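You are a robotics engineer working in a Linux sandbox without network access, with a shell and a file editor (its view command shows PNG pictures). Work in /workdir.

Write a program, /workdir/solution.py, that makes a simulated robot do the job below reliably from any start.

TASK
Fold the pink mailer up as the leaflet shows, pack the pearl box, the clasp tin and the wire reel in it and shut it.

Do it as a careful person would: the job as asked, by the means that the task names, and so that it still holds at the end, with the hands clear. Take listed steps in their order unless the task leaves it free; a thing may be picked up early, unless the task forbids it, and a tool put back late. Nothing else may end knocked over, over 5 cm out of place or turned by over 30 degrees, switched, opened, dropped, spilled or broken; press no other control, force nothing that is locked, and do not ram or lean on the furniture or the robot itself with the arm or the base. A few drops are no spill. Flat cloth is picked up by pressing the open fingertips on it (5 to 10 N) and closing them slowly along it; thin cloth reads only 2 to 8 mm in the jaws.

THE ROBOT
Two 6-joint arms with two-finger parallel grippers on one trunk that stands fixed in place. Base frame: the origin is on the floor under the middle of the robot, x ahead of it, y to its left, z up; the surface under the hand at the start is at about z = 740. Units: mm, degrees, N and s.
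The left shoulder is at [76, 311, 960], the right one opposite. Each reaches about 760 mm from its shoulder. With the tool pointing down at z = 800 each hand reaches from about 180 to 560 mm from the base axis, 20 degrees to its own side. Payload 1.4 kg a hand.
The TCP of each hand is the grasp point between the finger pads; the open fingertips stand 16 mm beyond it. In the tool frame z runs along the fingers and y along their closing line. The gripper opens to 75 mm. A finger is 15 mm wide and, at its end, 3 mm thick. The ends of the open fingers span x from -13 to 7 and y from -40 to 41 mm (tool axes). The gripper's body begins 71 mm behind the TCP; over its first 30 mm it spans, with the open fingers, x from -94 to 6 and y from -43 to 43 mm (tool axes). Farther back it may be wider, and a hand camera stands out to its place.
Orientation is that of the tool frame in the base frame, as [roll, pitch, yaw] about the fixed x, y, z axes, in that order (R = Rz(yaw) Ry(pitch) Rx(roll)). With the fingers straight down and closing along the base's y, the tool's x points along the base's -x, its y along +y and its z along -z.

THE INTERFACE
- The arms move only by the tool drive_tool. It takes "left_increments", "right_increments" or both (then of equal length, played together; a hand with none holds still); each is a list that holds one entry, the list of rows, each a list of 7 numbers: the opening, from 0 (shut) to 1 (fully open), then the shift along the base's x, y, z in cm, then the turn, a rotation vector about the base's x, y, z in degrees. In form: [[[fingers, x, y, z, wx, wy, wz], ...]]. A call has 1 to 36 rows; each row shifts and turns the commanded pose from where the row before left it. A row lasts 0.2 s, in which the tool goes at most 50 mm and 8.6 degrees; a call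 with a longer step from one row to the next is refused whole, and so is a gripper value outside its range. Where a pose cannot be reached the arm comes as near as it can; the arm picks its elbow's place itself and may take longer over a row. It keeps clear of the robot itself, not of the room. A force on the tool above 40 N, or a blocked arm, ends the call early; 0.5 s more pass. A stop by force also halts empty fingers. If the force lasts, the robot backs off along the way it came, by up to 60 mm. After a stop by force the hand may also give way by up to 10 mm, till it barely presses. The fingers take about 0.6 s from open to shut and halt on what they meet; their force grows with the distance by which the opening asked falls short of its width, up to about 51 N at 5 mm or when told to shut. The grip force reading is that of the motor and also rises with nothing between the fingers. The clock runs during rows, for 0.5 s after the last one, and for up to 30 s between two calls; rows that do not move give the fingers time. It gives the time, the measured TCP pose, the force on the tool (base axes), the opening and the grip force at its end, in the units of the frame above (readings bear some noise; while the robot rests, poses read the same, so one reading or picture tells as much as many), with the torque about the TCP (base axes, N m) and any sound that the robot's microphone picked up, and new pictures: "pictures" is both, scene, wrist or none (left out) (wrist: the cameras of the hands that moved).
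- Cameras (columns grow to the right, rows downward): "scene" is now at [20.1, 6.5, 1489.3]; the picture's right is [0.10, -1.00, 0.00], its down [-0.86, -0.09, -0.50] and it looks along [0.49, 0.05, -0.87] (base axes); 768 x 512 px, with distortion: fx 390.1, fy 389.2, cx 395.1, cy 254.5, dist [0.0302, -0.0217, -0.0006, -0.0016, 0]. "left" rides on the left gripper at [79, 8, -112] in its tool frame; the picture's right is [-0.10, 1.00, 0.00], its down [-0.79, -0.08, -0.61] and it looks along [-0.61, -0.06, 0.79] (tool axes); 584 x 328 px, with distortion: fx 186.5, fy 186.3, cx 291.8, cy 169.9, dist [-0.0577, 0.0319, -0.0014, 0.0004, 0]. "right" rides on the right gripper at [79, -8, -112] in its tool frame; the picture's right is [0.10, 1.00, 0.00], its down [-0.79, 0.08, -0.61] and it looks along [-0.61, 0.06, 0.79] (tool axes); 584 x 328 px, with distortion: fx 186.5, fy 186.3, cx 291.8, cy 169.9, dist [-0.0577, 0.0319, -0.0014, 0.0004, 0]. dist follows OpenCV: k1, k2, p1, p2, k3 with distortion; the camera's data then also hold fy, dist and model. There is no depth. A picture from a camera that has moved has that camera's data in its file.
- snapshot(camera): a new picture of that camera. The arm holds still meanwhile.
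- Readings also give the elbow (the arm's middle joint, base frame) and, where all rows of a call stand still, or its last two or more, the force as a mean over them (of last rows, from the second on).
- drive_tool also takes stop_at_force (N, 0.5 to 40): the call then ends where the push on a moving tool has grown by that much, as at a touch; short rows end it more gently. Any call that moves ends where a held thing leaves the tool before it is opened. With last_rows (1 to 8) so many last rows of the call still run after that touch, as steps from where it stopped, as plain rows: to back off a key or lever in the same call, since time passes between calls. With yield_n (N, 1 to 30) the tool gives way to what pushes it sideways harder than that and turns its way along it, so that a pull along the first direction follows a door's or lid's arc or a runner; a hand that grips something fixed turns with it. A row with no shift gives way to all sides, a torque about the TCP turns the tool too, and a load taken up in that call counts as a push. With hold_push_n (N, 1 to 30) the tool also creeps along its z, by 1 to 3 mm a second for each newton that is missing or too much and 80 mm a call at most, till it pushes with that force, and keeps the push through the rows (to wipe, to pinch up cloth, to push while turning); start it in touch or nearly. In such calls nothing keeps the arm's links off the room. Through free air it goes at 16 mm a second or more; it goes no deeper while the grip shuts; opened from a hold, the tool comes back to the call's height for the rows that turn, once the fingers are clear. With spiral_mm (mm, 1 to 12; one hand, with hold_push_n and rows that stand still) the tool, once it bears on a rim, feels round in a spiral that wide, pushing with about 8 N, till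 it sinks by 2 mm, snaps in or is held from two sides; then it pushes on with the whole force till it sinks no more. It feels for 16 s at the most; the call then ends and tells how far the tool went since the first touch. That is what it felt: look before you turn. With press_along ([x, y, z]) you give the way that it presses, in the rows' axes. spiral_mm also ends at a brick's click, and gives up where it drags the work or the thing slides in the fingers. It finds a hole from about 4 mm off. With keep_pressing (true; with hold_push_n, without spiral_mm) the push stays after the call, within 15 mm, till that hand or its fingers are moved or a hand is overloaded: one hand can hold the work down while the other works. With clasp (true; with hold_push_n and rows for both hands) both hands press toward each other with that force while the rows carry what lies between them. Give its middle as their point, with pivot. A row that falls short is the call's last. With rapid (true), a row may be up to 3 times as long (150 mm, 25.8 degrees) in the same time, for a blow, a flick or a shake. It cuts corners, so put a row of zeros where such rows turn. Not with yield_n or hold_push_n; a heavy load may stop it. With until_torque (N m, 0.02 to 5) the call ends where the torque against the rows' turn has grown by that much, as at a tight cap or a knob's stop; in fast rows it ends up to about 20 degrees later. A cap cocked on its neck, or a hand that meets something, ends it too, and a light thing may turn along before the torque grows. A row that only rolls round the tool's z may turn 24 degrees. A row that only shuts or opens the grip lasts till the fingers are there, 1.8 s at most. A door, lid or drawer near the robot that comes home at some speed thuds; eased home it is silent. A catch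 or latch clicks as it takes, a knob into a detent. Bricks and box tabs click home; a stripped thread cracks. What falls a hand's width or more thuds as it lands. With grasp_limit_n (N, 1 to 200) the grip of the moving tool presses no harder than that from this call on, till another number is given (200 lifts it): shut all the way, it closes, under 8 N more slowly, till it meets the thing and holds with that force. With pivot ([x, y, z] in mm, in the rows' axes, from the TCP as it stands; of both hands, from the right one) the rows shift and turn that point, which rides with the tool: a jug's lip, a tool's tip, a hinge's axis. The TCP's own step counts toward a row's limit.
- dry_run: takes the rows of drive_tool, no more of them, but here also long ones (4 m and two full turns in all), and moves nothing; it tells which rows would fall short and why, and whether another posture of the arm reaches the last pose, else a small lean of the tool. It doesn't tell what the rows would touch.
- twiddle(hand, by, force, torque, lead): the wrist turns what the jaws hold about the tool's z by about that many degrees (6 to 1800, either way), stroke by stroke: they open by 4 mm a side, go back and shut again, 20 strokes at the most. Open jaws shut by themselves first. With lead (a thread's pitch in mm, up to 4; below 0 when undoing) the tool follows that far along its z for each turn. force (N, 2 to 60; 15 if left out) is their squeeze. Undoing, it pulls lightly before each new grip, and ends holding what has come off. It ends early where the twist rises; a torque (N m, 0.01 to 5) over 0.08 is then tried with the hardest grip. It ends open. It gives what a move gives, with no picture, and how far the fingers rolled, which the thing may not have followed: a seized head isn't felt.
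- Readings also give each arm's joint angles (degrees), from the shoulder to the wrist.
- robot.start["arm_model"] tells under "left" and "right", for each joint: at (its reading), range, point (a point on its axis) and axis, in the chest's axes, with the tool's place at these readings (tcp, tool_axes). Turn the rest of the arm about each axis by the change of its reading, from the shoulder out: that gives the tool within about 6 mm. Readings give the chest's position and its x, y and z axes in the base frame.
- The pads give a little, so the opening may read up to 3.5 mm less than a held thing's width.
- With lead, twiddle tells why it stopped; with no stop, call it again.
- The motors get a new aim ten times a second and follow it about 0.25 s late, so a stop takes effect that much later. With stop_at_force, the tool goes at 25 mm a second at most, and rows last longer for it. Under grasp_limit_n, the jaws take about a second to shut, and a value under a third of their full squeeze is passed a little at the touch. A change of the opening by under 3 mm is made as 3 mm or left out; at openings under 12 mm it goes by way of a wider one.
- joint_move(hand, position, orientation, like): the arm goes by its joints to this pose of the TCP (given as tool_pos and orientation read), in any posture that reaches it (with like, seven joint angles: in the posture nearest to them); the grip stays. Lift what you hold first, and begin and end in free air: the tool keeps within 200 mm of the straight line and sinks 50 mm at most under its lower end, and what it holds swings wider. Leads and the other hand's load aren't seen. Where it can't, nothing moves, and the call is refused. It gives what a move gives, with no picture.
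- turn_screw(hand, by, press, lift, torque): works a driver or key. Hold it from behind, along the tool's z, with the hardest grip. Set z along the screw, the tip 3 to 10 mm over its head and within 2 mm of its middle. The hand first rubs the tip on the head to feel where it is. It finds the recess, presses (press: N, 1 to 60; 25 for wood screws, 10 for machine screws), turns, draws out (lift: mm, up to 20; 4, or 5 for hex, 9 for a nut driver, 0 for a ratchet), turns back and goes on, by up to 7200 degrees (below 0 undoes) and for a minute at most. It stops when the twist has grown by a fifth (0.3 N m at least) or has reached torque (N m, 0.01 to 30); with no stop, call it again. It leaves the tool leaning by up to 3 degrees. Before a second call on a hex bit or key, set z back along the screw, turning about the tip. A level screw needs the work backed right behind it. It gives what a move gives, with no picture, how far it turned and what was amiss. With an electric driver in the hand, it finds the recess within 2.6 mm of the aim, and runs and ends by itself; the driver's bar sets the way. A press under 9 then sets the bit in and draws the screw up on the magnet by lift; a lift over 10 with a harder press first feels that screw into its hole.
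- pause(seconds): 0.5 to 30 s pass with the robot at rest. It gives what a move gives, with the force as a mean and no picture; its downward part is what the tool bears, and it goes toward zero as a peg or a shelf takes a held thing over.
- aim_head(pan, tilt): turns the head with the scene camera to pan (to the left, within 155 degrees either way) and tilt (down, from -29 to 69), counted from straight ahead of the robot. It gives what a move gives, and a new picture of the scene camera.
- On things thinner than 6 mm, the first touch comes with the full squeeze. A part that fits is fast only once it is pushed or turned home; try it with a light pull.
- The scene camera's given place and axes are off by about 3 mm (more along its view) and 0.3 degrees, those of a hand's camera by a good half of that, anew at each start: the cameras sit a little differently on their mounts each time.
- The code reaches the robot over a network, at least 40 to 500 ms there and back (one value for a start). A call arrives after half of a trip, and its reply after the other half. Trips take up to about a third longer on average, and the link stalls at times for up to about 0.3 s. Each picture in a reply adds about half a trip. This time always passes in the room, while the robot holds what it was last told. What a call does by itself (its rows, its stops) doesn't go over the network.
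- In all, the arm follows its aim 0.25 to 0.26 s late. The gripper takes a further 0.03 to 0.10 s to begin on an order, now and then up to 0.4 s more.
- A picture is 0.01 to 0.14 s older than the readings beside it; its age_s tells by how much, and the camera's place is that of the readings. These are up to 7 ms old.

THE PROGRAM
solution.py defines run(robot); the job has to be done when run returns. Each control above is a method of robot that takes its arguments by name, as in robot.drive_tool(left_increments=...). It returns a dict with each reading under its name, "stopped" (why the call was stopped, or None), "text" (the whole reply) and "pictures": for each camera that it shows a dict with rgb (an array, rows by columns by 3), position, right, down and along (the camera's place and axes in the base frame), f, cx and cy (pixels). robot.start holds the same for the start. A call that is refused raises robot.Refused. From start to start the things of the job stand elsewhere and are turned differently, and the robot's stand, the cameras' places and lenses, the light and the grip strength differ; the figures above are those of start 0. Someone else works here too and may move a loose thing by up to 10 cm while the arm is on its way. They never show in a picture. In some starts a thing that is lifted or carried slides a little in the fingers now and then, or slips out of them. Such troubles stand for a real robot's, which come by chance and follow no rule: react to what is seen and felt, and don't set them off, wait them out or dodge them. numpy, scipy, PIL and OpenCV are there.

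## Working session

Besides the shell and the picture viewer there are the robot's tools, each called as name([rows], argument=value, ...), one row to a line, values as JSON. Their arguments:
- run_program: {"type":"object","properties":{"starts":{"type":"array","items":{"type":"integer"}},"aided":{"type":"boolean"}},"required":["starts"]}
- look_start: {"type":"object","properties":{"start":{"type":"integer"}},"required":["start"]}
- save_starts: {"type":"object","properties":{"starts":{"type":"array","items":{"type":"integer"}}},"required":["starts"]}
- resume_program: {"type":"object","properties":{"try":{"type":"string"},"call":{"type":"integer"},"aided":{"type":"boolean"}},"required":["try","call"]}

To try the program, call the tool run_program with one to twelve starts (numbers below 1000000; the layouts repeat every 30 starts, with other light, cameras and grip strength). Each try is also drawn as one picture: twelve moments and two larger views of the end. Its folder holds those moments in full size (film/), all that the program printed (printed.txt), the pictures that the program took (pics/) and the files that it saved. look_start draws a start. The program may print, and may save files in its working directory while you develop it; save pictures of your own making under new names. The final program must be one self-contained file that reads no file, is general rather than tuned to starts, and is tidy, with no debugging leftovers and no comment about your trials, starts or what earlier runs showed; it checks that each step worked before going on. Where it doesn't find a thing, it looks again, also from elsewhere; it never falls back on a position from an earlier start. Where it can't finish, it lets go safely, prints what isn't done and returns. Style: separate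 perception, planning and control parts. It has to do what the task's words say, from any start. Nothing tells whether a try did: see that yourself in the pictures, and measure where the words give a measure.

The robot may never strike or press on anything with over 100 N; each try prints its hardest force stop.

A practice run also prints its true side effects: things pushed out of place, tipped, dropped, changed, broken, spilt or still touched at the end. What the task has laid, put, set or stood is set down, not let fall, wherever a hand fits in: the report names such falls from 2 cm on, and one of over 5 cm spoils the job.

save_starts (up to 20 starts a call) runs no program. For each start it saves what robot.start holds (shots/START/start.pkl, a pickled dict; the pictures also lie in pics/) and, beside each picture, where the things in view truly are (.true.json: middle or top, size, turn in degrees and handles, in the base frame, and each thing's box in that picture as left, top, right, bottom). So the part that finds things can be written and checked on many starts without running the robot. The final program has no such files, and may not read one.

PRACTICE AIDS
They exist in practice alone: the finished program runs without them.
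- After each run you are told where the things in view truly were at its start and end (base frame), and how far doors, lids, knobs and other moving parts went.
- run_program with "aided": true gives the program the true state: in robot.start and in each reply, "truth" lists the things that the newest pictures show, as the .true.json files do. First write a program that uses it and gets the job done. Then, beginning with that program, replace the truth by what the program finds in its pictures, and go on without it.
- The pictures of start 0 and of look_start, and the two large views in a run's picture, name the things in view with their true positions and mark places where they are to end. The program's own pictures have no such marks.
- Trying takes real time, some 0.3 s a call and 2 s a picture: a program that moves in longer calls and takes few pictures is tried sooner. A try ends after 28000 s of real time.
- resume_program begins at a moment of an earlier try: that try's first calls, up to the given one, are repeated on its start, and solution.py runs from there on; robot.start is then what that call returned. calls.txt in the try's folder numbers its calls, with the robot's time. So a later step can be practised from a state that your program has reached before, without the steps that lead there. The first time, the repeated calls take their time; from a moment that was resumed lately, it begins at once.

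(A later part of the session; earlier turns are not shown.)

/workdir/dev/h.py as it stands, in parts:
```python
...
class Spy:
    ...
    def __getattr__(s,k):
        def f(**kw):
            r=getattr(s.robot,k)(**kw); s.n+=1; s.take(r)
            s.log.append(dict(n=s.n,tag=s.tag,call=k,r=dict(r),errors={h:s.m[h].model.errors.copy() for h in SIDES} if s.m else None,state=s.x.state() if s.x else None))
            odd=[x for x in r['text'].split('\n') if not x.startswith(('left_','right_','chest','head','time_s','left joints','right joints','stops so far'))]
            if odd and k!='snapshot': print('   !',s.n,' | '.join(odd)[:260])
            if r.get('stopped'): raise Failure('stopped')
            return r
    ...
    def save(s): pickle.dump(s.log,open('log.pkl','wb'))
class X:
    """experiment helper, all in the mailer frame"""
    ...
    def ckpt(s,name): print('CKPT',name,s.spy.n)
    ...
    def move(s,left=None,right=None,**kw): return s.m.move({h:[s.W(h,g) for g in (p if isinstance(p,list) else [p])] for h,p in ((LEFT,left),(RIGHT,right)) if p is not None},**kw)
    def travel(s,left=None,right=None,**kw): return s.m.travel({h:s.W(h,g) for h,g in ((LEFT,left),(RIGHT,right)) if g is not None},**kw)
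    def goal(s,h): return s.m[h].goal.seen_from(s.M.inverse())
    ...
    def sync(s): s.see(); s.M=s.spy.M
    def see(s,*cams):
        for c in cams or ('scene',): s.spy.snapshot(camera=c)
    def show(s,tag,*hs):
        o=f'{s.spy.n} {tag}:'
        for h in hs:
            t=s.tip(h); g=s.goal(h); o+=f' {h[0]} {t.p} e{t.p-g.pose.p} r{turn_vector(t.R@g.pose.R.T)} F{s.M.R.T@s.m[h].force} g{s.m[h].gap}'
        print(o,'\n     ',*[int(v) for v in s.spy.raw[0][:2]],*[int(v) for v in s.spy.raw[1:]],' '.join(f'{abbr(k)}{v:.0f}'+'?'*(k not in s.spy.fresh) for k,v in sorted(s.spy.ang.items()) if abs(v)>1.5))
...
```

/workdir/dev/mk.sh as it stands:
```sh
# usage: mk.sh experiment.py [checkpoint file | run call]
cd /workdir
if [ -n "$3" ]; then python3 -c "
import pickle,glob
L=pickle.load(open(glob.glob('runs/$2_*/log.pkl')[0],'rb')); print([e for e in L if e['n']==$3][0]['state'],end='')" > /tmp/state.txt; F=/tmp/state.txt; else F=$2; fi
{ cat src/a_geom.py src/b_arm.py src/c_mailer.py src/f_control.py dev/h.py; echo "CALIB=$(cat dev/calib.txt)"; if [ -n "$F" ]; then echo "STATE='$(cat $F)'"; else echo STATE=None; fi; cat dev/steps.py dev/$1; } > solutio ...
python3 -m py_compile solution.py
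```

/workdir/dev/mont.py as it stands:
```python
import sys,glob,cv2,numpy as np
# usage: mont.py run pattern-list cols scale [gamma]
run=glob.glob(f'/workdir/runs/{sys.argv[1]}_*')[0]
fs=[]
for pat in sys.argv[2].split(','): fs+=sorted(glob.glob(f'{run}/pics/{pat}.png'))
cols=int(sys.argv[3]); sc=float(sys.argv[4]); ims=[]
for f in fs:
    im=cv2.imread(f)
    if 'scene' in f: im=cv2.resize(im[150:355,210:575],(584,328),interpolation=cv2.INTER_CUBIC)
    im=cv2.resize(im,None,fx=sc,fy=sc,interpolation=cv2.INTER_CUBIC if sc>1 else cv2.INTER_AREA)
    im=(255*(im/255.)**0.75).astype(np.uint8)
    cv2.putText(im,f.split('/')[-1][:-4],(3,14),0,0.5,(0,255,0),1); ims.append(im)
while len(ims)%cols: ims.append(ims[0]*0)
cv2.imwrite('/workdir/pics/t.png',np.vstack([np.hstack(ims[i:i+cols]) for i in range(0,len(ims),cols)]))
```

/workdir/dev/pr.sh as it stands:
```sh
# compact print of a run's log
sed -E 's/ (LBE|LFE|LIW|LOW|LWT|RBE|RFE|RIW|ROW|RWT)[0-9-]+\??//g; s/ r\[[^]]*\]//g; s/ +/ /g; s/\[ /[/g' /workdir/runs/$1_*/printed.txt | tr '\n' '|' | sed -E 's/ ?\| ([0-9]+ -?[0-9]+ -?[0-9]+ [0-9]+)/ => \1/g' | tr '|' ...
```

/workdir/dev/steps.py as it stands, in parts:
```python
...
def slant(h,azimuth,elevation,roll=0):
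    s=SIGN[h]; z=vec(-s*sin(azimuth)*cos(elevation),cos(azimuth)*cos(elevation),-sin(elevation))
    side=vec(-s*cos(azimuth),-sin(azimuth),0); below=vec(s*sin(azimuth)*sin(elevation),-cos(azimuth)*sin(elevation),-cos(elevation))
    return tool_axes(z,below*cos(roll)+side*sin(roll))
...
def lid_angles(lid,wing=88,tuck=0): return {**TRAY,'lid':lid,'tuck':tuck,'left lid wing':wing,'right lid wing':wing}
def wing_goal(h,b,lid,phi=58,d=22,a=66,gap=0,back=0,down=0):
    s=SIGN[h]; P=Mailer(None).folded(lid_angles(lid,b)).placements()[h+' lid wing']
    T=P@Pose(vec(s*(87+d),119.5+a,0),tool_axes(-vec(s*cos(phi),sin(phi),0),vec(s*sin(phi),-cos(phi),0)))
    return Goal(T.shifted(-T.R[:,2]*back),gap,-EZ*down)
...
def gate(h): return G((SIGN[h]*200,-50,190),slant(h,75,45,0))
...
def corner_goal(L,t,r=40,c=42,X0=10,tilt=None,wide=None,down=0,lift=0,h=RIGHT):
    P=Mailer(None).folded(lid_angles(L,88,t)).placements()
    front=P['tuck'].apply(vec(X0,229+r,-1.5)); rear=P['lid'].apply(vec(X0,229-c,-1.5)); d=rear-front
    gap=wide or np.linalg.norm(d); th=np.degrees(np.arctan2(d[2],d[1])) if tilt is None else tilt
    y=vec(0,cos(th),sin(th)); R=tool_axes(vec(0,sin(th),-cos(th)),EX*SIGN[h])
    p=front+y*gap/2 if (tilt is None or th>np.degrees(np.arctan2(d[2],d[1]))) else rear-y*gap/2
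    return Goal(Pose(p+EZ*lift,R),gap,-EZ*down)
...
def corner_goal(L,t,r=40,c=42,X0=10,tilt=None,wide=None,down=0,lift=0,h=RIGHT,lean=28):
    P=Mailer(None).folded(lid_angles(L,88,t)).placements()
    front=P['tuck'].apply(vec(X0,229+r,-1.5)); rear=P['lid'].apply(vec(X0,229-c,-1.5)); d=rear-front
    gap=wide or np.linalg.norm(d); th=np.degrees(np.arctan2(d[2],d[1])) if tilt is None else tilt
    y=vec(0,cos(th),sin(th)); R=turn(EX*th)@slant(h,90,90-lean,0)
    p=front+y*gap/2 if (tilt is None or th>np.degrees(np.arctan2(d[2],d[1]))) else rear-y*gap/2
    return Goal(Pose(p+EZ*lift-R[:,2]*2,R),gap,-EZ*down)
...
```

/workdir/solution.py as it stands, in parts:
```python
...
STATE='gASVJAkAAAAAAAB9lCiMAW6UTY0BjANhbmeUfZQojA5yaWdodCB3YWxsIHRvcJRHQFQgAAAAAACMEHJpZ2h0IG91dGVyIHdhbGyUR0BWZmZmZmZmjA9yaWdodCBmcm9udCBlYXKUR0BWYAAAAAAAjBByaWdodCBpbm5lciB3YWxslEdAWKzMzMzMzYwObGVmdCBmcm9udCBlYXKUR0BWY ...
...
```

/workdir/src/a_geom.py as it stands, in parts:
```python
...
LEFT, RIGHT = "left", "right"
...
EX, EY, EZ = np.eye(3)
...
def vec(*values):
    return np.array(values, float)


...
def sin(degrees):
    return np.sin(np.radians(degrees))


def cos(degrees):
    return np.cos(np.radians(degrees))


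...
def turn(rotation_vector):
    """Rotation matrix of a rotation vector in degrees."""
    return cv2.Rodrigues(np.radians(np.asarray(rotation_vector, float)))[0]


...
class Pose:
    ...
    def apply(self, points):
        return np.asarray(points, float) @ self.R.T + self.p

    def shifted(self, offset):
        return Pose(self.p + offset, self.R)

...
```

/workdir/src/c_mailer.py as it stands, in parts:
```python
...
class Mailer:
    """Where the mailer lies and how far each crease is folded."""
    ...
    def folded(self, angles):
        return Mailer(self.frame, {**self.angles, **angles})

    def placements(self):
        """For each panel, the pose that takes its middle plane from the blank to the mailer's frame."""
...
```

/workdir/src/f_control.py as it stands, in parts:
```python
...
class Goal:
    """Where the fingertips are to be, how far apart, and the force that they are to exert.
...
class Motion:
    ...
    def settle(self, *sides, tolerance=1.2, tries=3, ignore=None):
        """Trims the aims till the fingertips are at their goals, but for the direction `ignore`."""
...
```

resume_program(try="074_start8", call=397, aided=true)

```text
start 8: the program ran to its end; ended at 850 s after 68 calls; force stops 0; side effects: mailer lid is still touched; mailer flap is still touched; picture: runs/079_start8/film.png
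truly, at the start (base frame, mm): pink mailer middle [394.0, -21.0, 741.0], turned -88.0 degrees; pearl box middle [666.0, 266.0, 748.0], turned 91.0 degrees; pink mailer inside top [398.0, -21.0, 743.0], turned -88.0 degrees; clasp tin middle [423.0, 296.0, 748.0], turned 148.0 degrees; wire reel middle [491.0, -398.0, 748.0], turned 29.0 degrees; pink mailer right wall top middle [400.0, -186.0, 741.0], turned to 0.0 degrees (shut 90.0, open 0.0); pink mailer right outer wall middle [399.0, -151.0, 741.0], turned to -0.0 degrees (shut 90.0, open 0.0); pink mailer right front ear middle [312.0, -144.0, 741.0], turned to -0.0 degrees (shut 90.0, open 0.0); pink mailer right inner wall middle [402.0, -220.0, 741.0], turned to 0.0 degrees (shut 90.0, open 0.0); pink mailer left front ear middle [303.0, 95.0, 741.0], turned to -0.0 degrees (shut 90.0, open 0.0); pink mailer left outer wall middle [389.0, 109.0, 741.0], turned to -0.0 degrees (shut 90.0, open 0.0); pink mailer left wall top middle [387.0, 144.0, 741.0], turned to 0.0 degrees (shut 90.0, open 0.0); pink mailer right back ear middle [485.0, -138.0, 741.0], turned to 0.0 degrees (shut 90.0, open 0.0); pink mailer left inner wall middle [386.0, 178.0, 741.0], turned to 0.0 degrees (shut 90.0, open 0.0); pink mailer front wall middle [306.0, -25.0, 741.0], turned to 0.0 degrees (shut 90.0, open 0.0); pink mailer left back ear middle [476.0, 102.0, 741.0], turned to 0.0 degrees (shut 90.0, open 0.0)
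truly, at the end (base frame, mm): pink mailer middle [423.0, 4.0, 741.0], turned -90.0 degrees; pearl box middle [434.0, 4.0, 751.0], turned -176.0 degrees; pink mailer inside top [427.0, 4.0, 743.0], turned -90.0 degrees; clasp tin middle [424.0, 52.0, 751.0], turned 62.0 degrees; wire reel middle [428.0, -48.0, 751.0], turned 132.0 degrees; pink mailer tuck flap middle [425.0, 4.0, 900.0], turned to 97.5 degrees (shut 90.0, open 0.0); pink mailer lid middle [464.0, 5.0, 858.0], turned to 13.1 degrees (shut 90.0, open 0.0); pink mailer right lid wing middle [445.0, -92.0, 853.0], turned to 65.5 degrees (shut 90.0, open 0.0); pink mailer right wall top middle [423.0, -91.0, 805.0], turned to 80.7 degrees (shut 90.0, open 0.0); pink mailer back wall middle [479.0, 5.0, 773.0], turned to 91.1 degrees (shut 90.0, open 0.0); pink mailer left lid wing middle [443.0, 102.0, 853.0], turned to 64.0 degrees (shut 90.0, open 0.0); pink mailer front wall middle [366.0, 4.0, 773.0], turned to 90.1 degrees (shut 90.0, open 0.0); pink mailer right inner wall middle [423.0, -87.0, 775.0], turned to 98.6 degrees (shut 90.0, open 0.0); pink mailer right outer wall middle [423.0, -94.0, 773.0], turned to 89.6 degrees (shut 90.0, open 0.0); pink mailer left wall top middle [422.0, 100.0, 805.0], turned to 81.2 degrees (shut 90.0, open 0.0); pink mailer left inner wall middle [422.0, 96.0, 775.0], turned to 98.1 degrees (shut 90.0, open 0.0)
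truly, parts that move: pink mailer right wall top turns from 90 (shut) to 0 (open) degrees: 0 at the start, 0 to 80.7 on the way, 80.7 at the end; pink mailer right outer wall turns from 90 (shut) to 0 (open) degrees: -0 at the start, -0 to 89.6 on the way, 89.6 at the end; pink mailer right front ear turns from 90 (shut) to 0 (open) degrees: -0 at the start, -0 to -0 on the way, -0 at the end; pink mailer right inner wall turns from 90 (shut) to 0 (open) degrees: 0 at the start, 0 to 98.8 on the way, 98.6 at the end; pink mailer left front ear turns from 90 (shut) to 0 (open) degrees: -0 at the start, -0 to -0 on the way, -0 at the end; pink mailer left outer wall turns from 90 (shut) to 0 (open) degrees: -0 at the start, -0 to 89.6 on the way, 89.6 at the end; pink mailer left wall top turns from 90 (shut) to 0 (open) degrees: 0 at the start, 0 to 81.2 on the way, 81.2 at the end; pink mailer right back ear turns from 90 (shut) to 0 (open) degrees: 0 at the start, 0 to 0 on the way, 0 at the end
? RFE90? RIW99 RLW-3 ROW90 RWT81 tuck115
423 off: r [142.1   4.2 218.4] e[1.2 1.7 0.5] r[ 0.4 -0.1 -0.1] F[ 1.4 -0.7  0.8] g29.9 
      424 1 -90 0 BW91 FW90 LBE90? LFE90? LIW98 LOW90 LWT81 lid-4 RBE90? RFE90? RIW99 RLW-3 ROW90 RWT81 tuck53
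CKPT curled 428
435 grip: l [-126.7   62.7  136.8] e[ 0.3 -0.2 -1.6] r[-0.2  0.1  0.2] F[ 0.9 -0.5  0. ] g2.0 r [126.5  63.3 139.3] e[-0.5  0.4  1. ] r[ 0.2 -0.1  0.3] F[0.7 1.4 0.2] g2.0 
      425 0 -89 0 BW91 FW90? LBE90? LFE90? LIW98 LOW90 LWT81 lid-4 RBE90? RFE90? RIW99 ROW90 RWT81 tuck53
440 in: l [-84.1  24.5 141.4] e[1.5 1.5 0.8] r[ 0.5  0.2 -0.2] F[ 2.3 -2.1 -2.5] g2.2 r [ 82.7  24.8 142.9] e[-2.9  1.8  2.3] r[ 0.8  0.2 -0.1] F[-3.6  0.3 -3.7] g2.2 
      422 0 -89 0 BW90 FW90? LBE90? LFE90? LIW98 LLW90 LOW90 LWT81 lid-7 RBE90? RFE90? RIW99 RLW92 ROW90 RWT81 tuck49
445 low: l [-85.5 -14.7 106.5] e[0.8 1.2 3. ] r[ 0.7 -0.4  0.2] F[ 1.3 -1.3 -5.4] g2.0 r [ 82.8 -15.1 107.4] e[-3.5  0.8  4. ] r[0.5 0.9 0.3] F[ 0.2 -3.  -2.7] g2.0 
      428 2 -89 0 BW90? FW90 LBE90? LFE90? LIW98 LLW90 LOW90 LWT81 lid30 RBE90? RFE90? RIW99 RLW92 ROW90 RWT81 tuck48
449 one: l [-85.  -15.1 106.7] e[1.3 0.8 3.2] r[ 0.6 -0.6 -0.1] F[-0.6 -1.4 -5.4] g2.0 
      427 2 -89 0 BW91 FW90 LBE90? LFE90? LIW98 LLW91 LOW90 LWT81 lid30 RBE90? RFE90? RIW99 RLW86 ROW90? RWT81 tuck50
CKPT wings 450
454 ready: r [ 11.8  -0.7 170.3] e[ 0.7  0.2 -0.8] r[-0.1  0.1 -0.1] F[-0.6  0.8 -0.3] g71.9 
      427 2 -89 0 BW91 FW90 LBE90? LFE90? LIW98 LLW90 LOW90 LWT81 lid30 RBE90? RFE90? RIW99 RLW86 ROW90? RWT81 tuck50
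456 on: r [ 11.9  -1.7 163.4] e[ 0.8  1.6 11.8] r[ 0.6  0.4 -0.3] F[-0.1 -1.7 -6.3] g71.9 
      427 2 -89 0 BW91 FW90 LBE90? LFE90? LIW98 LLW90 LOW90 LWT81 lid30 RBE90? RFE90? RIW99 RLW86 ROW90? RWT81 tuck50
460 free: r [ 13.3  -3.9 150.5] e[ 2.2 -0.7 -1.1] r[-0.6 -0.5 -0.3] F[-0.6 -0.4 -2.5] g71.9 
      427 1 -89 0 BW91 FW90 LBE90? LFE90? LIW98 LLW83 LOW90? LWT81 lid24 RBE90? RFE90? RIW99 RLW83 ROW90 RWT81 tuck79
462 b: r [ 11.9  -6.6 131.7] e[ 0.8 11.4  3.5] r[1.7 0.1 0.2] F[ 0.2 -1.5 -3.5] g69.3 
      427 1 -89 0 BW91 FW90 LBE90? LFE90? LIW98 LLW83 LOW90? LWT81 lid23 RBE90? RFE90? RIW99 RLW83 ROW90 RWT81 tuck93
464 53 78: r [  9.3  -2.2 121.4] e[-1.8 23.4 11. ] r[4.8 0.9 0. ] F[-1.  -2.1 -4.6] g65.3 
      425 2 -89 0 BW91 FW90 LBE90? LFE90? LIW98 LLW81 LOW90? LWT81 lid22 RBE90? RFE90? RIW99 RLW80 ROW90 RWT81 tuck105
   ! 465 stopped in row 3 (right hand): the held thing left the tool; the commanded pose is now the measured one
FAIL stopped
```

```bash
cd /workdir; ls runs/079_start8/pics | tail -20 | tr '\n' ' '; python3 dev/mont.py 079 '*scene' 3 1.0
```

```text
500_scene.json 500_scene.png 505_scene.json 505_scene.png 510_scene.json 510_scene.png 514_scene.json 514_scene.png 515_scene.json 515_scene.png 519_scene.json 519_scene.png 521_scene.json 521_scene.png 525_scene.json 525_scene.png 527_scene.json 527_scene.png 529_scene.json 529_scene.png 
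```

View /workdir/pics/t.png

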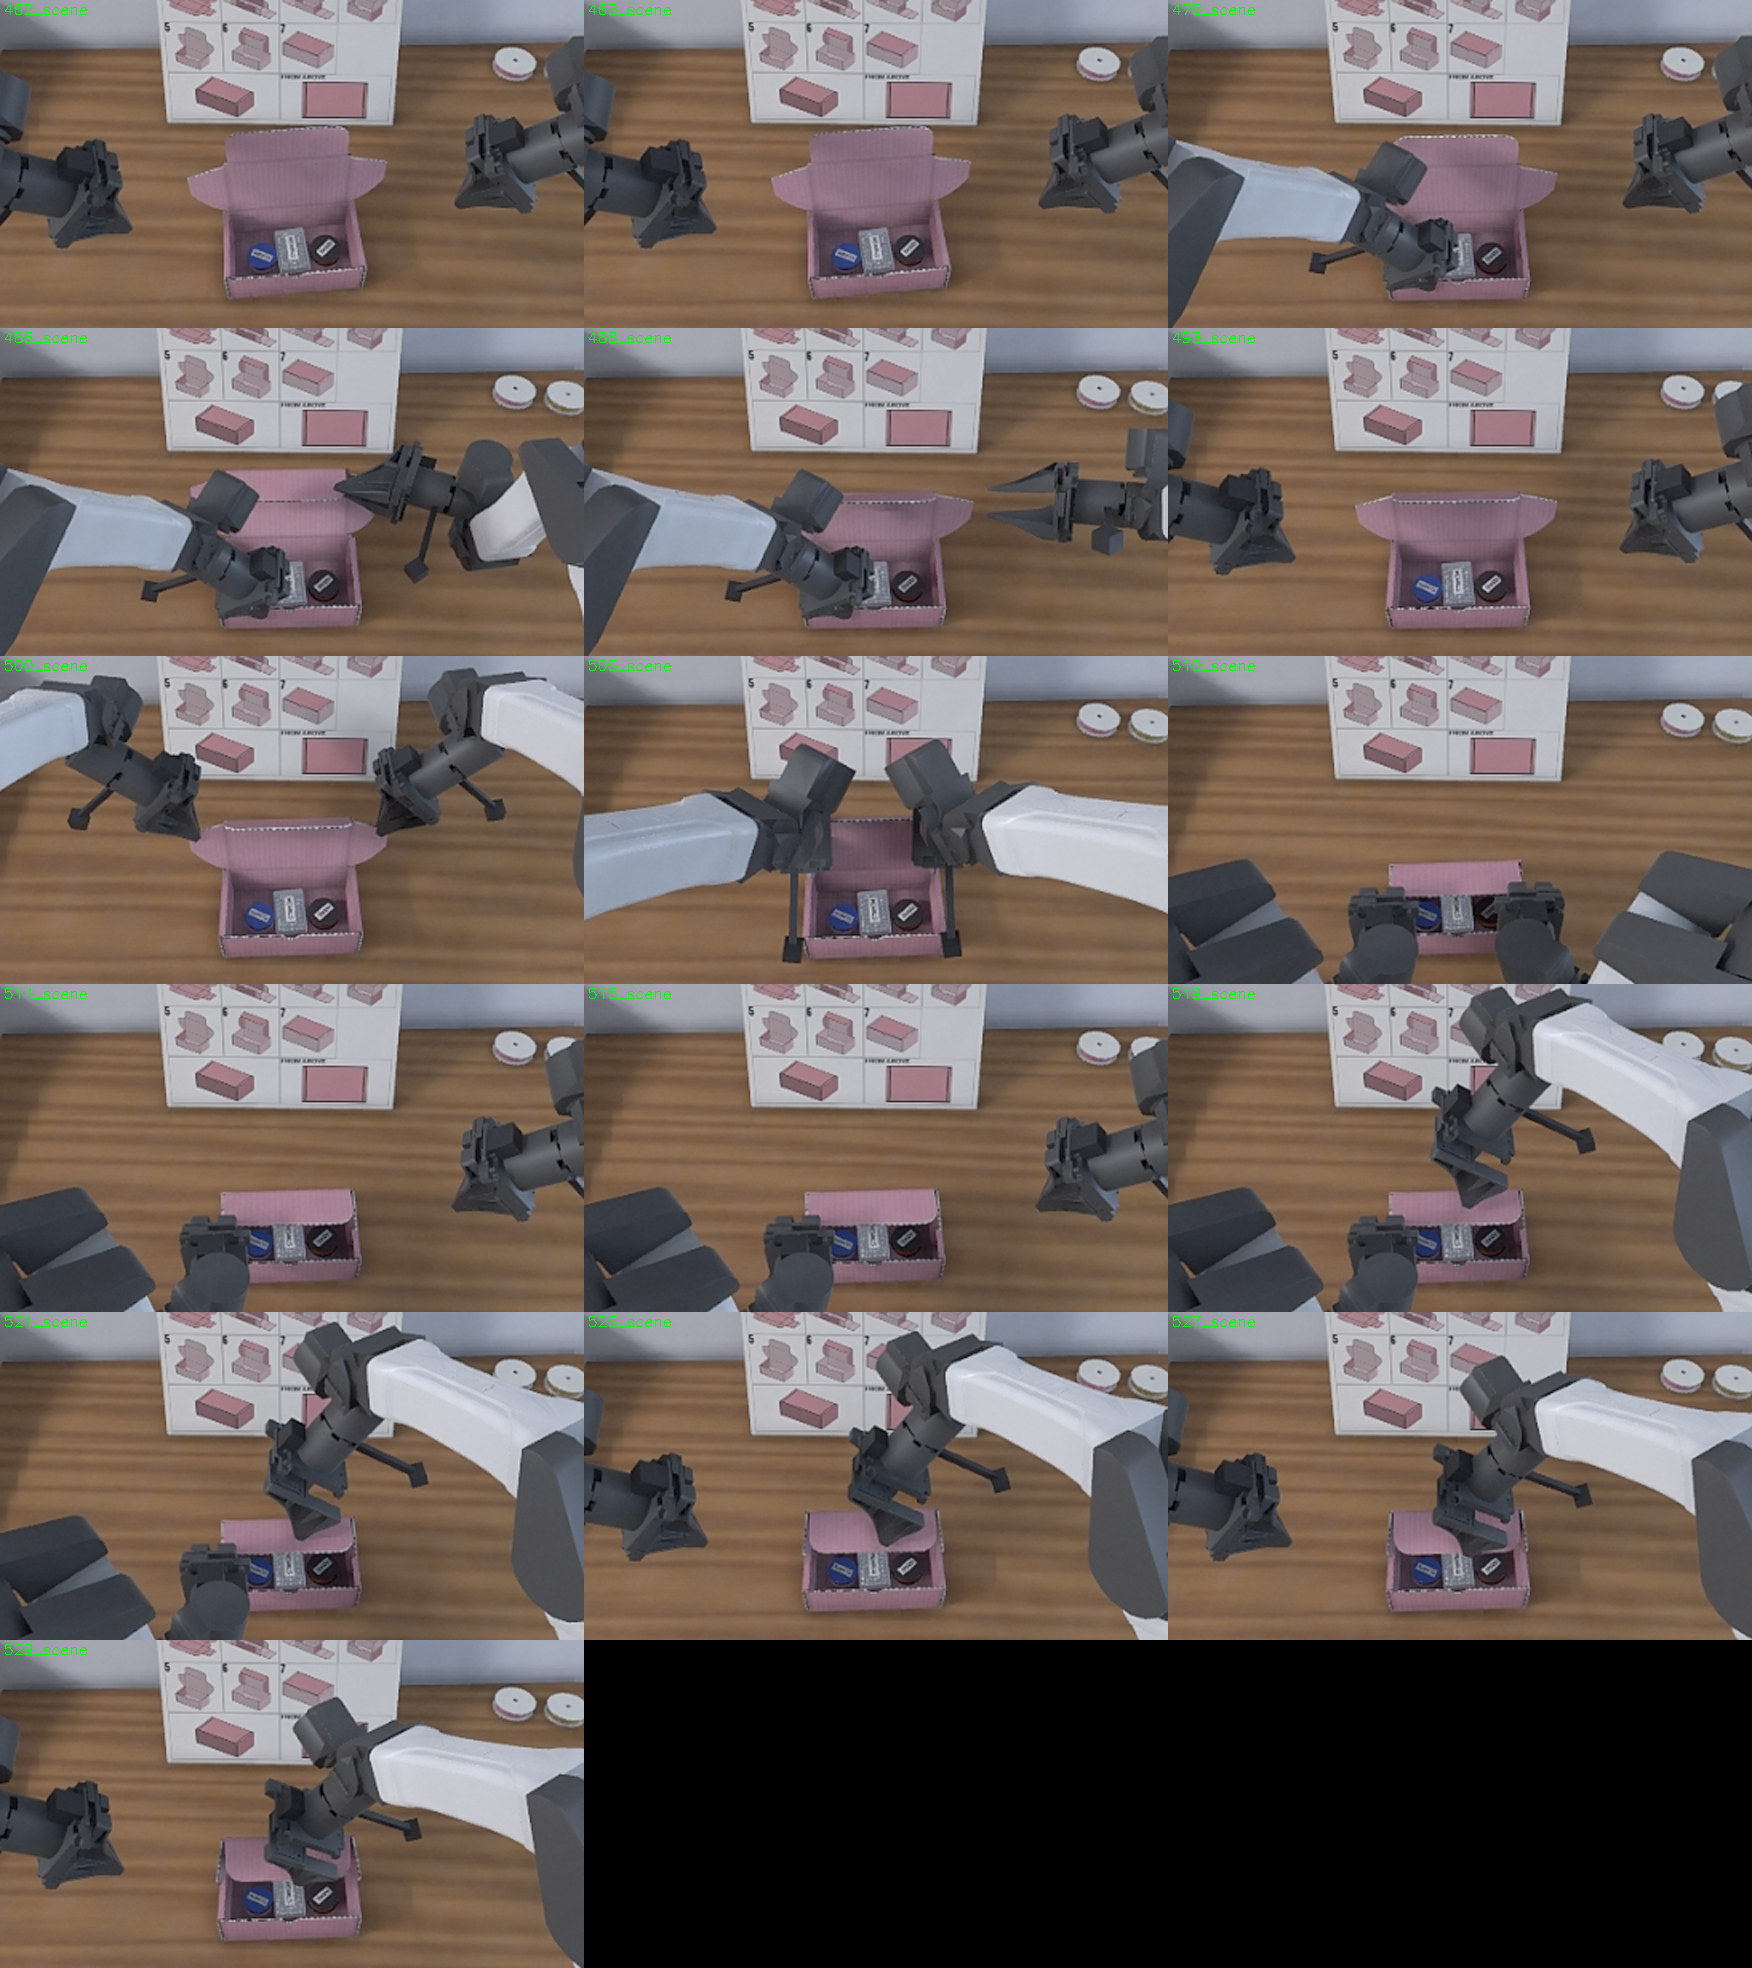

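```bash
cd /workdir; cat >> dev/steps.py <<'EOF'
def ridge_goal(L,t=56,r=11,X0=15,lift=0,down=0,el=56):
    P=Mailer(None).folded(lid_angles(L,88,t)).placements()['tuck']
    return Goal(Pose(P.apply(vec(X0,229+r,-1.5))+EZ*(3+lift),slant(RIGHT,85,el,0)),0,-EZ*down)
def lower_lid(x,low=36,phi=45,d=40,a0=74,to=57):
    h=RIGHT; a=x.spy.ang; L,t=a['lid']+a['back wall']-88,a['tuck']
    x.travel(right=Goal(ridge_goal(L,t,lift=30).pose.shifted(vec(70,-10,0)))); x.move(right=[ridge_goal(L,t,lift=22),ridge_goal(L,t,lift=7)]); x.m.settle(h)
    x.move(right=ridge_goal(L,t,down=4),speed=30,keep_trim=True); x.see(); x.show('on',h)
    g=lambda **k: wing_goal(LEFT,90,low,phi,d,a0,**k)
    x.move(left=[g(),g(gap=12)],rest=2,keep_trim=True); x.move(left=[g(gap=12,back=28),Goal(g(gap=12,back=28).pose.shifted(vec(-45,0,25)),12)],speed=60); x.held=None; x.travel(left=gate(LEFT)); x.see(); x.show('free',h)
    for L in (40,49,to):
        x.move(right=ridge_goal(L,down=4),speed=30,keep_trim=True); x.see(); x.show(f'{L}',h)
    x.spy.pause(seconds=3)
    x.move(right=[ridge_goal(to),ridge_goal(to-6,lift=4),ridge_goal(40,lift=25)],speed=25); x.see(); x.show('off',h)
def corner(x):
    h=RIGHT; a=x.spy.ang; L,t=a['lid']+a['back wall']-88,a['tuck']; cg=lambda *p,**k: corner_goal(*p,lean=30,c=38,r=41,**k)
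    s=cg(L,t+8); up=-s.pose.R[:,2]
    x.move(right=[Goal(s.pose.shifted(EZ*42),s.gap),Goal(s.pose.shifted(EZ*10),s.gap)]); x.m.settle(h); x.see(); x.show('ready',h)
    for L1,t1,f in ((L+2,t+10,2),(max(L+2,50),80,3),(53,93,3),(54,106,3),(54,119,3),(61,119,4),(67,116,4)):
        x.move(right=cg(L1,t1,down=f),speed=30,keep_trim=True,grasp_limit_n=200); x.see(); x.show(f'{L1:.0f} {t1:.0f}',h)
    g=x.goal(h); x.move(right=[Goal(g.pose,g.gap+14),Goal(g.pose.shifted(EZ*45),g.gap+14)],speed=60); x.see(); x.show('off',h)
def press_goal(L,a=92,X0=0,lift=0,down=0):
    P=Mailer(None).folded(lid_angles(L)).placements()['lid']
    return Goal(Pose(P.apply(vec(X0,119.5+a,-1.5))+EZ*(3+lift),slant(RIGHT,70,68,0)),0,-EZ*down)
def press_lid(x):
    h=RIGHT; a=x.spy.ang; L=a['lid']+a['back wall']-88
    x.move(right=[press_goal(L,lift=35),press_goal(L,lift=8)]); x.m.settle(h,tolerance=2)
    for L1,f in ((max(L,72),4),(82,5),(92,7),(92,12)):
        x.move(right=press_goal(L1,down=f),speed=30,keep_trim=True); x.see(); x.show(f'press {L1:.0f}',h)
    x.spy.pause(seconds=4)
    x.move(right=[press_goal(92),press_goal(90,lift=50)],speed=30); x.see(); x.show('off',h); x.travel(right=gate(h)); x.spy.pause(seconds=10); x.see(); x.show('end')
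EOF
sed -i "s/            if r.get('stopped'): raise Failure('stopped')/            if r.get('stopped') and 'held thing' not in r['stopped']: raise Failure('stopped')/" dev/h.py
cat > dev/e38.py <<'EOF'
def run(robot):
    x=X(robot,8,STATE)
    try:
        x.sync(); lower_lid(x); x.sync(); x.ckpt('lowered')
        if x.spy.ang['lid']>28: corner(x); x.sync(); x.ckpt('in')
        if x.spy.ang['lid']>55: press_lid(x)
    except Failure as e: print('FAIL',e)
    finally: x.spy.save()
EOF
sh dev/mk.sh e38.py 079 450
```

```text
(no output)
```

resume_program(try="079_start8", call=450, aided=true)

```text
start 8: the program ran to its end; ended at 908 s after 55 calls; force stops 0; side effects: none; picture: runs/080_start8/film.png
truly, at the start (base frame, mm): pink mailer middle [394.0, -21.0, 741.0], turned -88.0 degrees; pearl box middle [666.0, 266.0, 748.0], turned 91.0 degrees; pink mailer inside top [398.0, -21.0, 743.0], turned -88.0 degrees; clasp tin middle [423.0, 296.0, 748.0], turned 148.0 degrees; wire reel middle [491.0, -398.0, 748.0], turned 29.0 degrees; pink mailer right wall top middle [400.0, -186.0, 741.0], turned to 0.0 degrees (shut 90.0, open 0.0); pink mailer right outer wall middle [399.0, -151.0, 741.0], turned to -0.0 degrees (shut 90.0, open 0.0); pink mailer right front ear middle [312.0, -144.0, 741.0], turned to -0.0 degrees (shut 90.0, open 0.0); pink mailer right inner wall middle [402.0, -220.0, 741.0], turned to 0.0 degrees (shut 90.0, open 0.0); pink mailer left front ear middle [303.0, 95.0, 741.0], turned to -0.0 degrees (shut 90.0, open 0.0); pink mailer left outer wall middle [389.0, 109.0, 741.0], turned to -0.0 degrees (shut 90.0, open 0.0); pink mailer left wall top middle [387.0, 144.0, 741.0], turned to 0.0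 degrees (shut 90.0, open 0.0); pink mailer right back ear middle [485.0, -138.0, 741.0], turned to 0.0 degrees (shut 90.0, open 0.0); pink mailer left inner wall middle [386.0, 178.0, 741.0], turned to 0.0 degrees (shut 90.0, open 0.0); pink mailer front wall middle [306.0, -25.0, 741.0], turned to 0.0 degrees (shut 90.0, open 0.0); pink mailer left back ear middle [476.0, 102.0, 741.0], turned to 0.0 degrees (shut 90.0, open 0.0)
truly, at the end (base frame, mm): pink mailer middle [455.0, 5.0, 741.0], turned -89.0 degrees; pearl box middle [462.0, 5.0, 751.0], turned -175.0 degrees; wire reel middle [456.0, -48.0, 751.0], turned 133.0 degrees; pink mailer right wall top middle [458.0, -91.0, 805.0], turned to 80.7 degrees (shut 90.0, open 0.0); pink mailer left wall top middle [453.0, 100.0, 805.0], turned to 81.3 degrees (shut 90.0, open 0.0); pink mailer right lid wing middle [453.0, -83.0, 796.0], turned to 88.7 degrees (shut 90.0, open 0.0); pink mailer left lid wing middle [449.0, 92.0, 796.0], turned to 88.7 degrees (shut 90.0, open 0.0); pink mailer right outer wall middle [458.0, -94.0, 773.0], turned to 89.6 degrees (shut 90.0, open 0.0); pink mailer right inner wall middle [458.0, -87.0, 775.0], turned to 98.6 degrees (shut 90.0, open 0.0); pink mailer left outer wall middle [453.0, 103.0, 773.0], turned to 89.6 degrees (shut 90.0, open 0.0); pink mailer left inner wall middle [453.0, 96.0, 775.0], turned to 98.0 degrees (shut 90.0, open 0.0); pink mailer tuck flap middle [382.0, 3.0, 815.0], turned to 52.8 degrees (shut 90.0, open 0.0); pink mailer lid middle [457.0, 5.0, 818.0], turned to 74.2 degrees (shut 90.0, open 0.0); pink mailer front wall middle [399.0, 3.0, 773.0], turned to 91.1 degrees (shut 90.0, open 0.0); pink mailer back wall middle [511.0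, 6.0, 773.0], turned to 91.2 degrees (shut 90.0, open 0.0)
truly, parts that move: pink mailer right wall top turns from 90 (shut) to 0 (open) degrees: 0 at the start, 0 to 80.7 on the way, 80.7 at the end; pink mailer right outer wall turns from 90 (shut) to 0 (open) degrees: -0 at the start, -0 to 89.6 on the way, 89.6 at the end; pink mailer right front ear turns from 90 (shut) to 0 (open) degrees: -0 at the start, -0 to -0 on the way, -0 at the end; pink mailer right inner wall turns from 90 (shut) to 0 (open) degrees: 0 at the start, 0 to 98.7 on the way, 98.6 at the end; pink mailer left front ear turns from 90 (shut) to 0 (open) degrees: -0 at the start, -0 to -0 on the way, -0 at the end; pink mailer left outer wall turns from 90 (shut) to 0 (open) degrees: -0 at the start, -0 to 89.6 on the way, 89.6 at the end; pink mailer left wall top turns from 90 (shut) to 0 (open) degrees: 0 at the start, 0 to 81.3 on the way, 81.3 at the end; pink mailer right back ear turns from 90 (shut) to 0 (open) degrees: 0 at the start, 0 to 0 on the way, 0 at the end
? RIW99 RLW88 ROW90 RWT81 tuck85
479 53 93: r [ 11.8 -28.8 101. ] e[ 0.8 -4.7 -6.6] r[-2.2 -0.6 -0. ] F[ 2.1 -0.5 -2.2] g55.2 
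      431 1 -89 0 BW91 FW90 LBE90? LFE90? LIW98 LLW88 LOW90 LWT81 lid56 RBE90? RFE90? RIW99 RLW88 ROW90 RWT81 tuck91
481 54 106: r [ 12.7 -31.4  93.4] e[  1.7 -10.4 -10.3] r[-3.4 -0.6 -0.1] F[ 1.3 -0.9 -2.8] g49.3 
      431 1 -89 0 BW91 FW90 LBE90? LFE90? LIW98 LLW88 LOW90 LWT81 lid62 RBE90? RFE90? RIW99 RLW88 ROW90 RWT81 tuck96
483 54 119: r [ 11.6 -28.6  90.3] e[  0.6 -11.8 -11.9] r[-4.  -0.6  0.3] F[ 0.4  0.9 -2.2] g41.6 
      439 2 -89 0 BW91 FW91 LBE90? LFE90? LIW98 LLW88 LOW90 LWT81 lid66 RBE90? RFE90? RIW99 RLW88 ROW90 RWT81 tuck93
485 61 119: r [ 12.  -32.2  78.1] e[  1.  -11.3 -14.6] r[-4.3 -0.6  0.5] F[-1.5  2.  -5. ] g41.8 
      439 2 -89 0 BW91 FW91 LBE90? LFE90? LIW98 LLW89 LOW90 LWT81 lid74 RBE90? RFE90? RIW99 RLW89 ROW90 RWT81 tuck90
487 67 116: r [ 13.8 -32.2  71.2] e[  2.8  -7.8 -13.1] r[-3.5 -0.9  0.5] F[-0.  -1.3 -2.1] g44.2 
      447 2 -88 0 BW91 FW91 LBE90? LFE90? LIW98 LLW89 LOW90 LWT81 lid78 RBE90? RFE90? RIW99 RLW89 ROW90 RWT81 tuck77
489 off: r [ 10.3 -23.5 129.3] e[-0.7  0.9 -0. ] r[0.1 0.  0.1] F[-0.7  0.3  0.2] g58.3 
      455 5 -89 0 BW91 FW91 LBE90? LFE90? LIW98 LLW88 LOW90 LWT81 lid56 RBE90? RFE90? RIW99 RLW88 ROW90 RWT81 tuck66
CKPT in 490
493 press 72: r [  2.  -27.3  93.2] e[ 2.  -0.1 -7.1] r[-0.4 -0.1  0.1] F[ 0.7 -1.2 -2.2] g0.0 
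      456 5 -89 0 BW91 FW91 LBE90? LFE90? LIW98 LLW89 LOW90 LWT81 lid72 RBE90? RFE90? RIW99 RLW89 ROW90 RWT81 tuck66
495 press 82: r [  1.8 -31.9  76.5] e[ 1.8 -0.2 -8.4] r[-0.1  0.1  0.3] F[-1.5  2.4 -1.2] g0.0 
      455 5 -89 0 BW91 FW91 LBE90? LFE90? LIW98 LLW89 LOW90 LWT81 lid83 RBE90? RFE90? RIW99 RLW89 ROW90 RWT81 tuck66
497 press 92: r [  1.2 -32.3  71.2] e[1.2 1.  2.2] r[0.1 0.3 0.2] F[-0.  -1.2 -8.7] g0.0 
      455 5 -89 0 BW91 FW91 LBE90? LFE90? LIW98 LLW89 LOW90 LWT81 lid86 RBE90? RFE90? RIW99 RLW89 ROW90 RWT81 tuck54
499 press 92: r [  0.8 -32.4  70.9] e[0.8 0.9 2. ] r[0.1 0.3 0.3] F[ -0.3  -0.8 -13.3] g0.0 
      455 5 -89 0 BW91 FW91 LBE90? LFE90? LIW98 LLW89 LOW90 LWT81 lid86 RBE90? RFE90? RIW99 RLW89 ROW90 RWT81 tuck49
502 off: r [  0.9 -30.1 119.4] e[ 0.9  3.  -2.8] r[ 0.3 -0.   0. ] F[-0.3  0.4  0.6] g0.0 
      455 5 -89 0 BW91 FW91 LBE90? LFE90? LIW98 LLW89 LOW90 LWT81 lid74 RBE90? RFE90? RIW99 RLW89 ROW90 RWT81 tuck53
505 end: 
      455 5 -89 0 BW91 FW91 LBE90? LFE90? LIW98 LLW89 LOW90 LWT81 lid74 RBE90? RFE90? RIW99 RLW89 ROW90 RWT81 tuck53
```

```bash
cd /workdir; sh dev/pr.sh 080 200; python3 dev/mont.py 080 '*scene' 4 0.8
```

```text
456 on: r [17.1 -10. 163.4] e[2.1 -1.9 -1.3] F[-1. 4. -3.6] g0.0 => 427 2 -89 0 BW91 FW90 LLW90 lid30 RLW86 tuck50
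460 free: r [18.1 -9.3 162.3] e[3.1 -1.2 -2.4] F[-0.8 0.6 -2.7] g0.0 => 429 0 -89 0 BW91 FW90 LLW86 lid29 RLW85 tuck64
462 40: r [18.4 -24.9 146.8] e[3.4 -5.1 -7.7] F[-2.6 2.1 -2.8] g0.0 => 429 0 -89 0 BW91 FW90 LLW88 lid39 RLW88 tuck75
464 49: r [19.4 -39.3 130.5] e[4.4 -6.8 -10.6] F[1.3 -0.5 -1.5] g0.0 => 429 0 -89 0 BW91 FW90 LLW88 lid49 RLW88 tuck76
466 57: r [23.4 -57.4 110.7] e[8.4 -15.6 -17. ] F[0.4 -1.5 -0.3] g0.0 => 429 0 -89 0 BW91 FW90 LLW88 lid47 RLW88 tuck86
469 off: r [16.7 -19.4 179.3] e[1.7 0.4 -0.1] F[-1.4 3.6 1.8] g0.0 => 431 1 -89 0 BW91 FW90 LLW86 lid32 RLW87 tuck66
CKPT lowered 470
473 ready: r [11.3 -9.6 146.3] e[0.3 0.5 0.1] F[0.1 -0.9 -0.5] g64.7 => 431 1 -89 0 BW91 FW90 LLW86 lid32 RLW87 tuck66
475 38 76: r [11.2 -12.5 128. ] e[0.2 -0.1 -5.1] F[1.7 -5.4 -1.3] g64.9 => 431 1 -89 0 BW91 FW90 LLW87 lid36 RLW87 tuck83
477 50 80: r [11.3 -24.8 110.6] e[0.3 -0.2 -4.7] F[1.5 -5.1 -2.5] g62.0 => 431 1 -89 0 BW91 FW90 LLW88 lid49 RLW88 tuck85
479 53 93: r [11.8 -28.8 101. ] e[0.8 -4.7 -6.6] F[2.1 -0.5 -2.2] g55.2 => 431 1 -89 0 BW91 FW90 LLW88 lid56 RLW88 tuck91
481 54 106: r [12.7 -31.4 93.4] e[1.7 -10.4 -10.3] F[1.3 -0.9 -2.8] g49.3 => 431 1 -89 0 BW91 FW90 LLW88 lid62 RLW88 tuck96
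483 54 119: r [11.6 -28.6 90.3] e[0.6 -11.8 -11.9] F[0.4 0.9 -2.2] g41.6 => 439 2 -89 0 BW91 FW91 LLW88 lid66 RLW88 tuck93
485 61 119: r [12. -32.2 78.1] e[1. -11.3 -14.6] F[-1.5 2. -5. ] g41.8 => 439 2 -89 0 BW91 FW91 LLW89 lid74 RLW89 tuck90
487 67 116: r [13.8 -32.2 71.2] e[2.8 -7.8 -13.1] F[-0. -1.3 -2.1] g44.2 => 447 2 -88 0 BW91 FW91 LLW89 lid78 RLW89 tuck77
489 off: r [10.3 -23.5 129.3] e[-0.7 0.9 -0. ] F[-0.7 0.3 0.2] g58.3 => 455 5 -89 0 BW91 FW91 LLW88 lid56 RLW88 tuck66
CKPT in 490
493 press 72: r [2. -27.3 93.2] e[2. -0.1 -7.1] F[0.7 -1.2 -2.2] g0.0 => 456 5 -89 0 BW91 FW91 LLW89 lid72 RLW89 tuck66
495 press 82: r [1.8 -31.9 76.5] e[1.8 -0.2 -8.4] F[-1.5 2.4 -1.2] g0.0 => 455 5 -89 0 BW91 FW91 LLW89 lid83 RLW89 tuck66
497 press 92: r [1.2 -32.3 71.2] e[1.2 1. 2.2] F[-0. -1.2 -8.7] g0.0 => 455 5 -89 0 BW91 FW91 LLW89 lid86 RLW89 tuck54
499 press 92: r [0.8 -32.4 70.9] e[0.8 0.9 2. ] F[-0.3 -0.8 -13.3] g0.0 => 455 5 -89 0 BW91 FW91 LLW89 lid86 RLW89 tuck49
502 off: r [0.9 -30.1 119.4] e[0.9 3. -2.8] F[-0.3 0.4 0.6] g0.0 => 455 5 -89 0 BW91 FW91 LLW89 lid74 RLW89 tuck53
505 end: => 455 5 -89 0 BW91 FW91 LLW89 lid74 RLW89 tuck53
```

```bash
cd /workdir; cat >> dev/steps.py <<'EOF'
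def corner_goal(L,t,r=41,c=56,X0=10,tilt=None,wide=None,down=0,lift=0,h=RIGHT,lean=30):
    P=Mailer(None).folded(lid_angles(L,88,t)).placements()
    front=P['tuck'].apply(vec(X0,229+r,-1.5)); rear=P['lid'].apply(vec(X0,229-c,-1.5)); d=rear-front
    gap=wide or np.linalg.norm(d); th=np.degrees(np.arctan2(d[2],d[1])) if tilt is None else tilt
    y=vec(0,cos(th),sin(th)); R=turn(EX*th)@slant(h,90,90-lean,0)
    return Goal(Pose(front+y*gap/2+EZ*lift-R[:,2]*2,R),gap,-EZ*down)
def corner(x):
    h=RIGHT; a=x.spy.ang; L,t=a['lid']+a['back wall']-88,a['tuck']; cg=corner_goal
    s=lambda lift: cg(L,t,tilt=-10,wide=74,lift=lift)
    x.move(right=[s(35),s(8)]); x.m.settle(h); x.see(); x.show('ready',h)
    for tag,g in (('a',cg(L+3,t+10,tilt=-10,wide=74,down=1)),('44 86',cg(44,86,tilt=-10,wide=74,down=2)),('48 94',cg(48,94,down=2.5)),('50 106',cg(50,106,down=3.5)),('51 120',cg(51,120,down=4)),('59 120',cg(59,120,down=4)),('66 117',cg(66,117,down=4))):
        x.move(right=g,speed=30,keep_trim=True,grasp_limit_n=200); x.see(); x.show(tag,h)
    g=x.goal(h); x.move(right=[Goal(g.pose,g.gap+14),Goal(g.pose.shifted(EZ*55),g.gap+14)],speed=60); x.see(); x.show('off',h)
def press_lid(x):
    h=RIGHT; a=x.spy.ang; L=a['lid']+a['back wall']-88
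    x.move(right=[press_goal(L,lift=35),press_goal(L,lift=8)]); x.m.settle(h,tolerance=2)
    for L1,f in ((max(L,72),2),(82,3),(92,6),(92,12)):
        x.move(right=press_goal(L1,down=f),speed=30,keep_trim=True); x.see(); x.show(f'press {L1:.0f}',h)
    x.spy.pause(seconds=4)
    x.move(right=[press_goal(92),press_goal(90,lift=50)],speed=30); x.see(); x.show('off',h); x.travel(right=gate(h)); x.spy.pause(seconds=10); x.see(); x.show('end')
EOF
cat > dev/e39.py <<'EOF'
def run(robot):
    x=X(robot,8,STATE)
    try:
        x.sync(); corner(x); x.sync(); x.ckpt('in')
        if x.spy.ang['tuck']>85: press_lid(x)
    except Failure as e: print('FAIL',e)
    finally: x.spy.save()
EOF
sh dev/mk.sh e39.py 080 470
```

```text
(no output)
```

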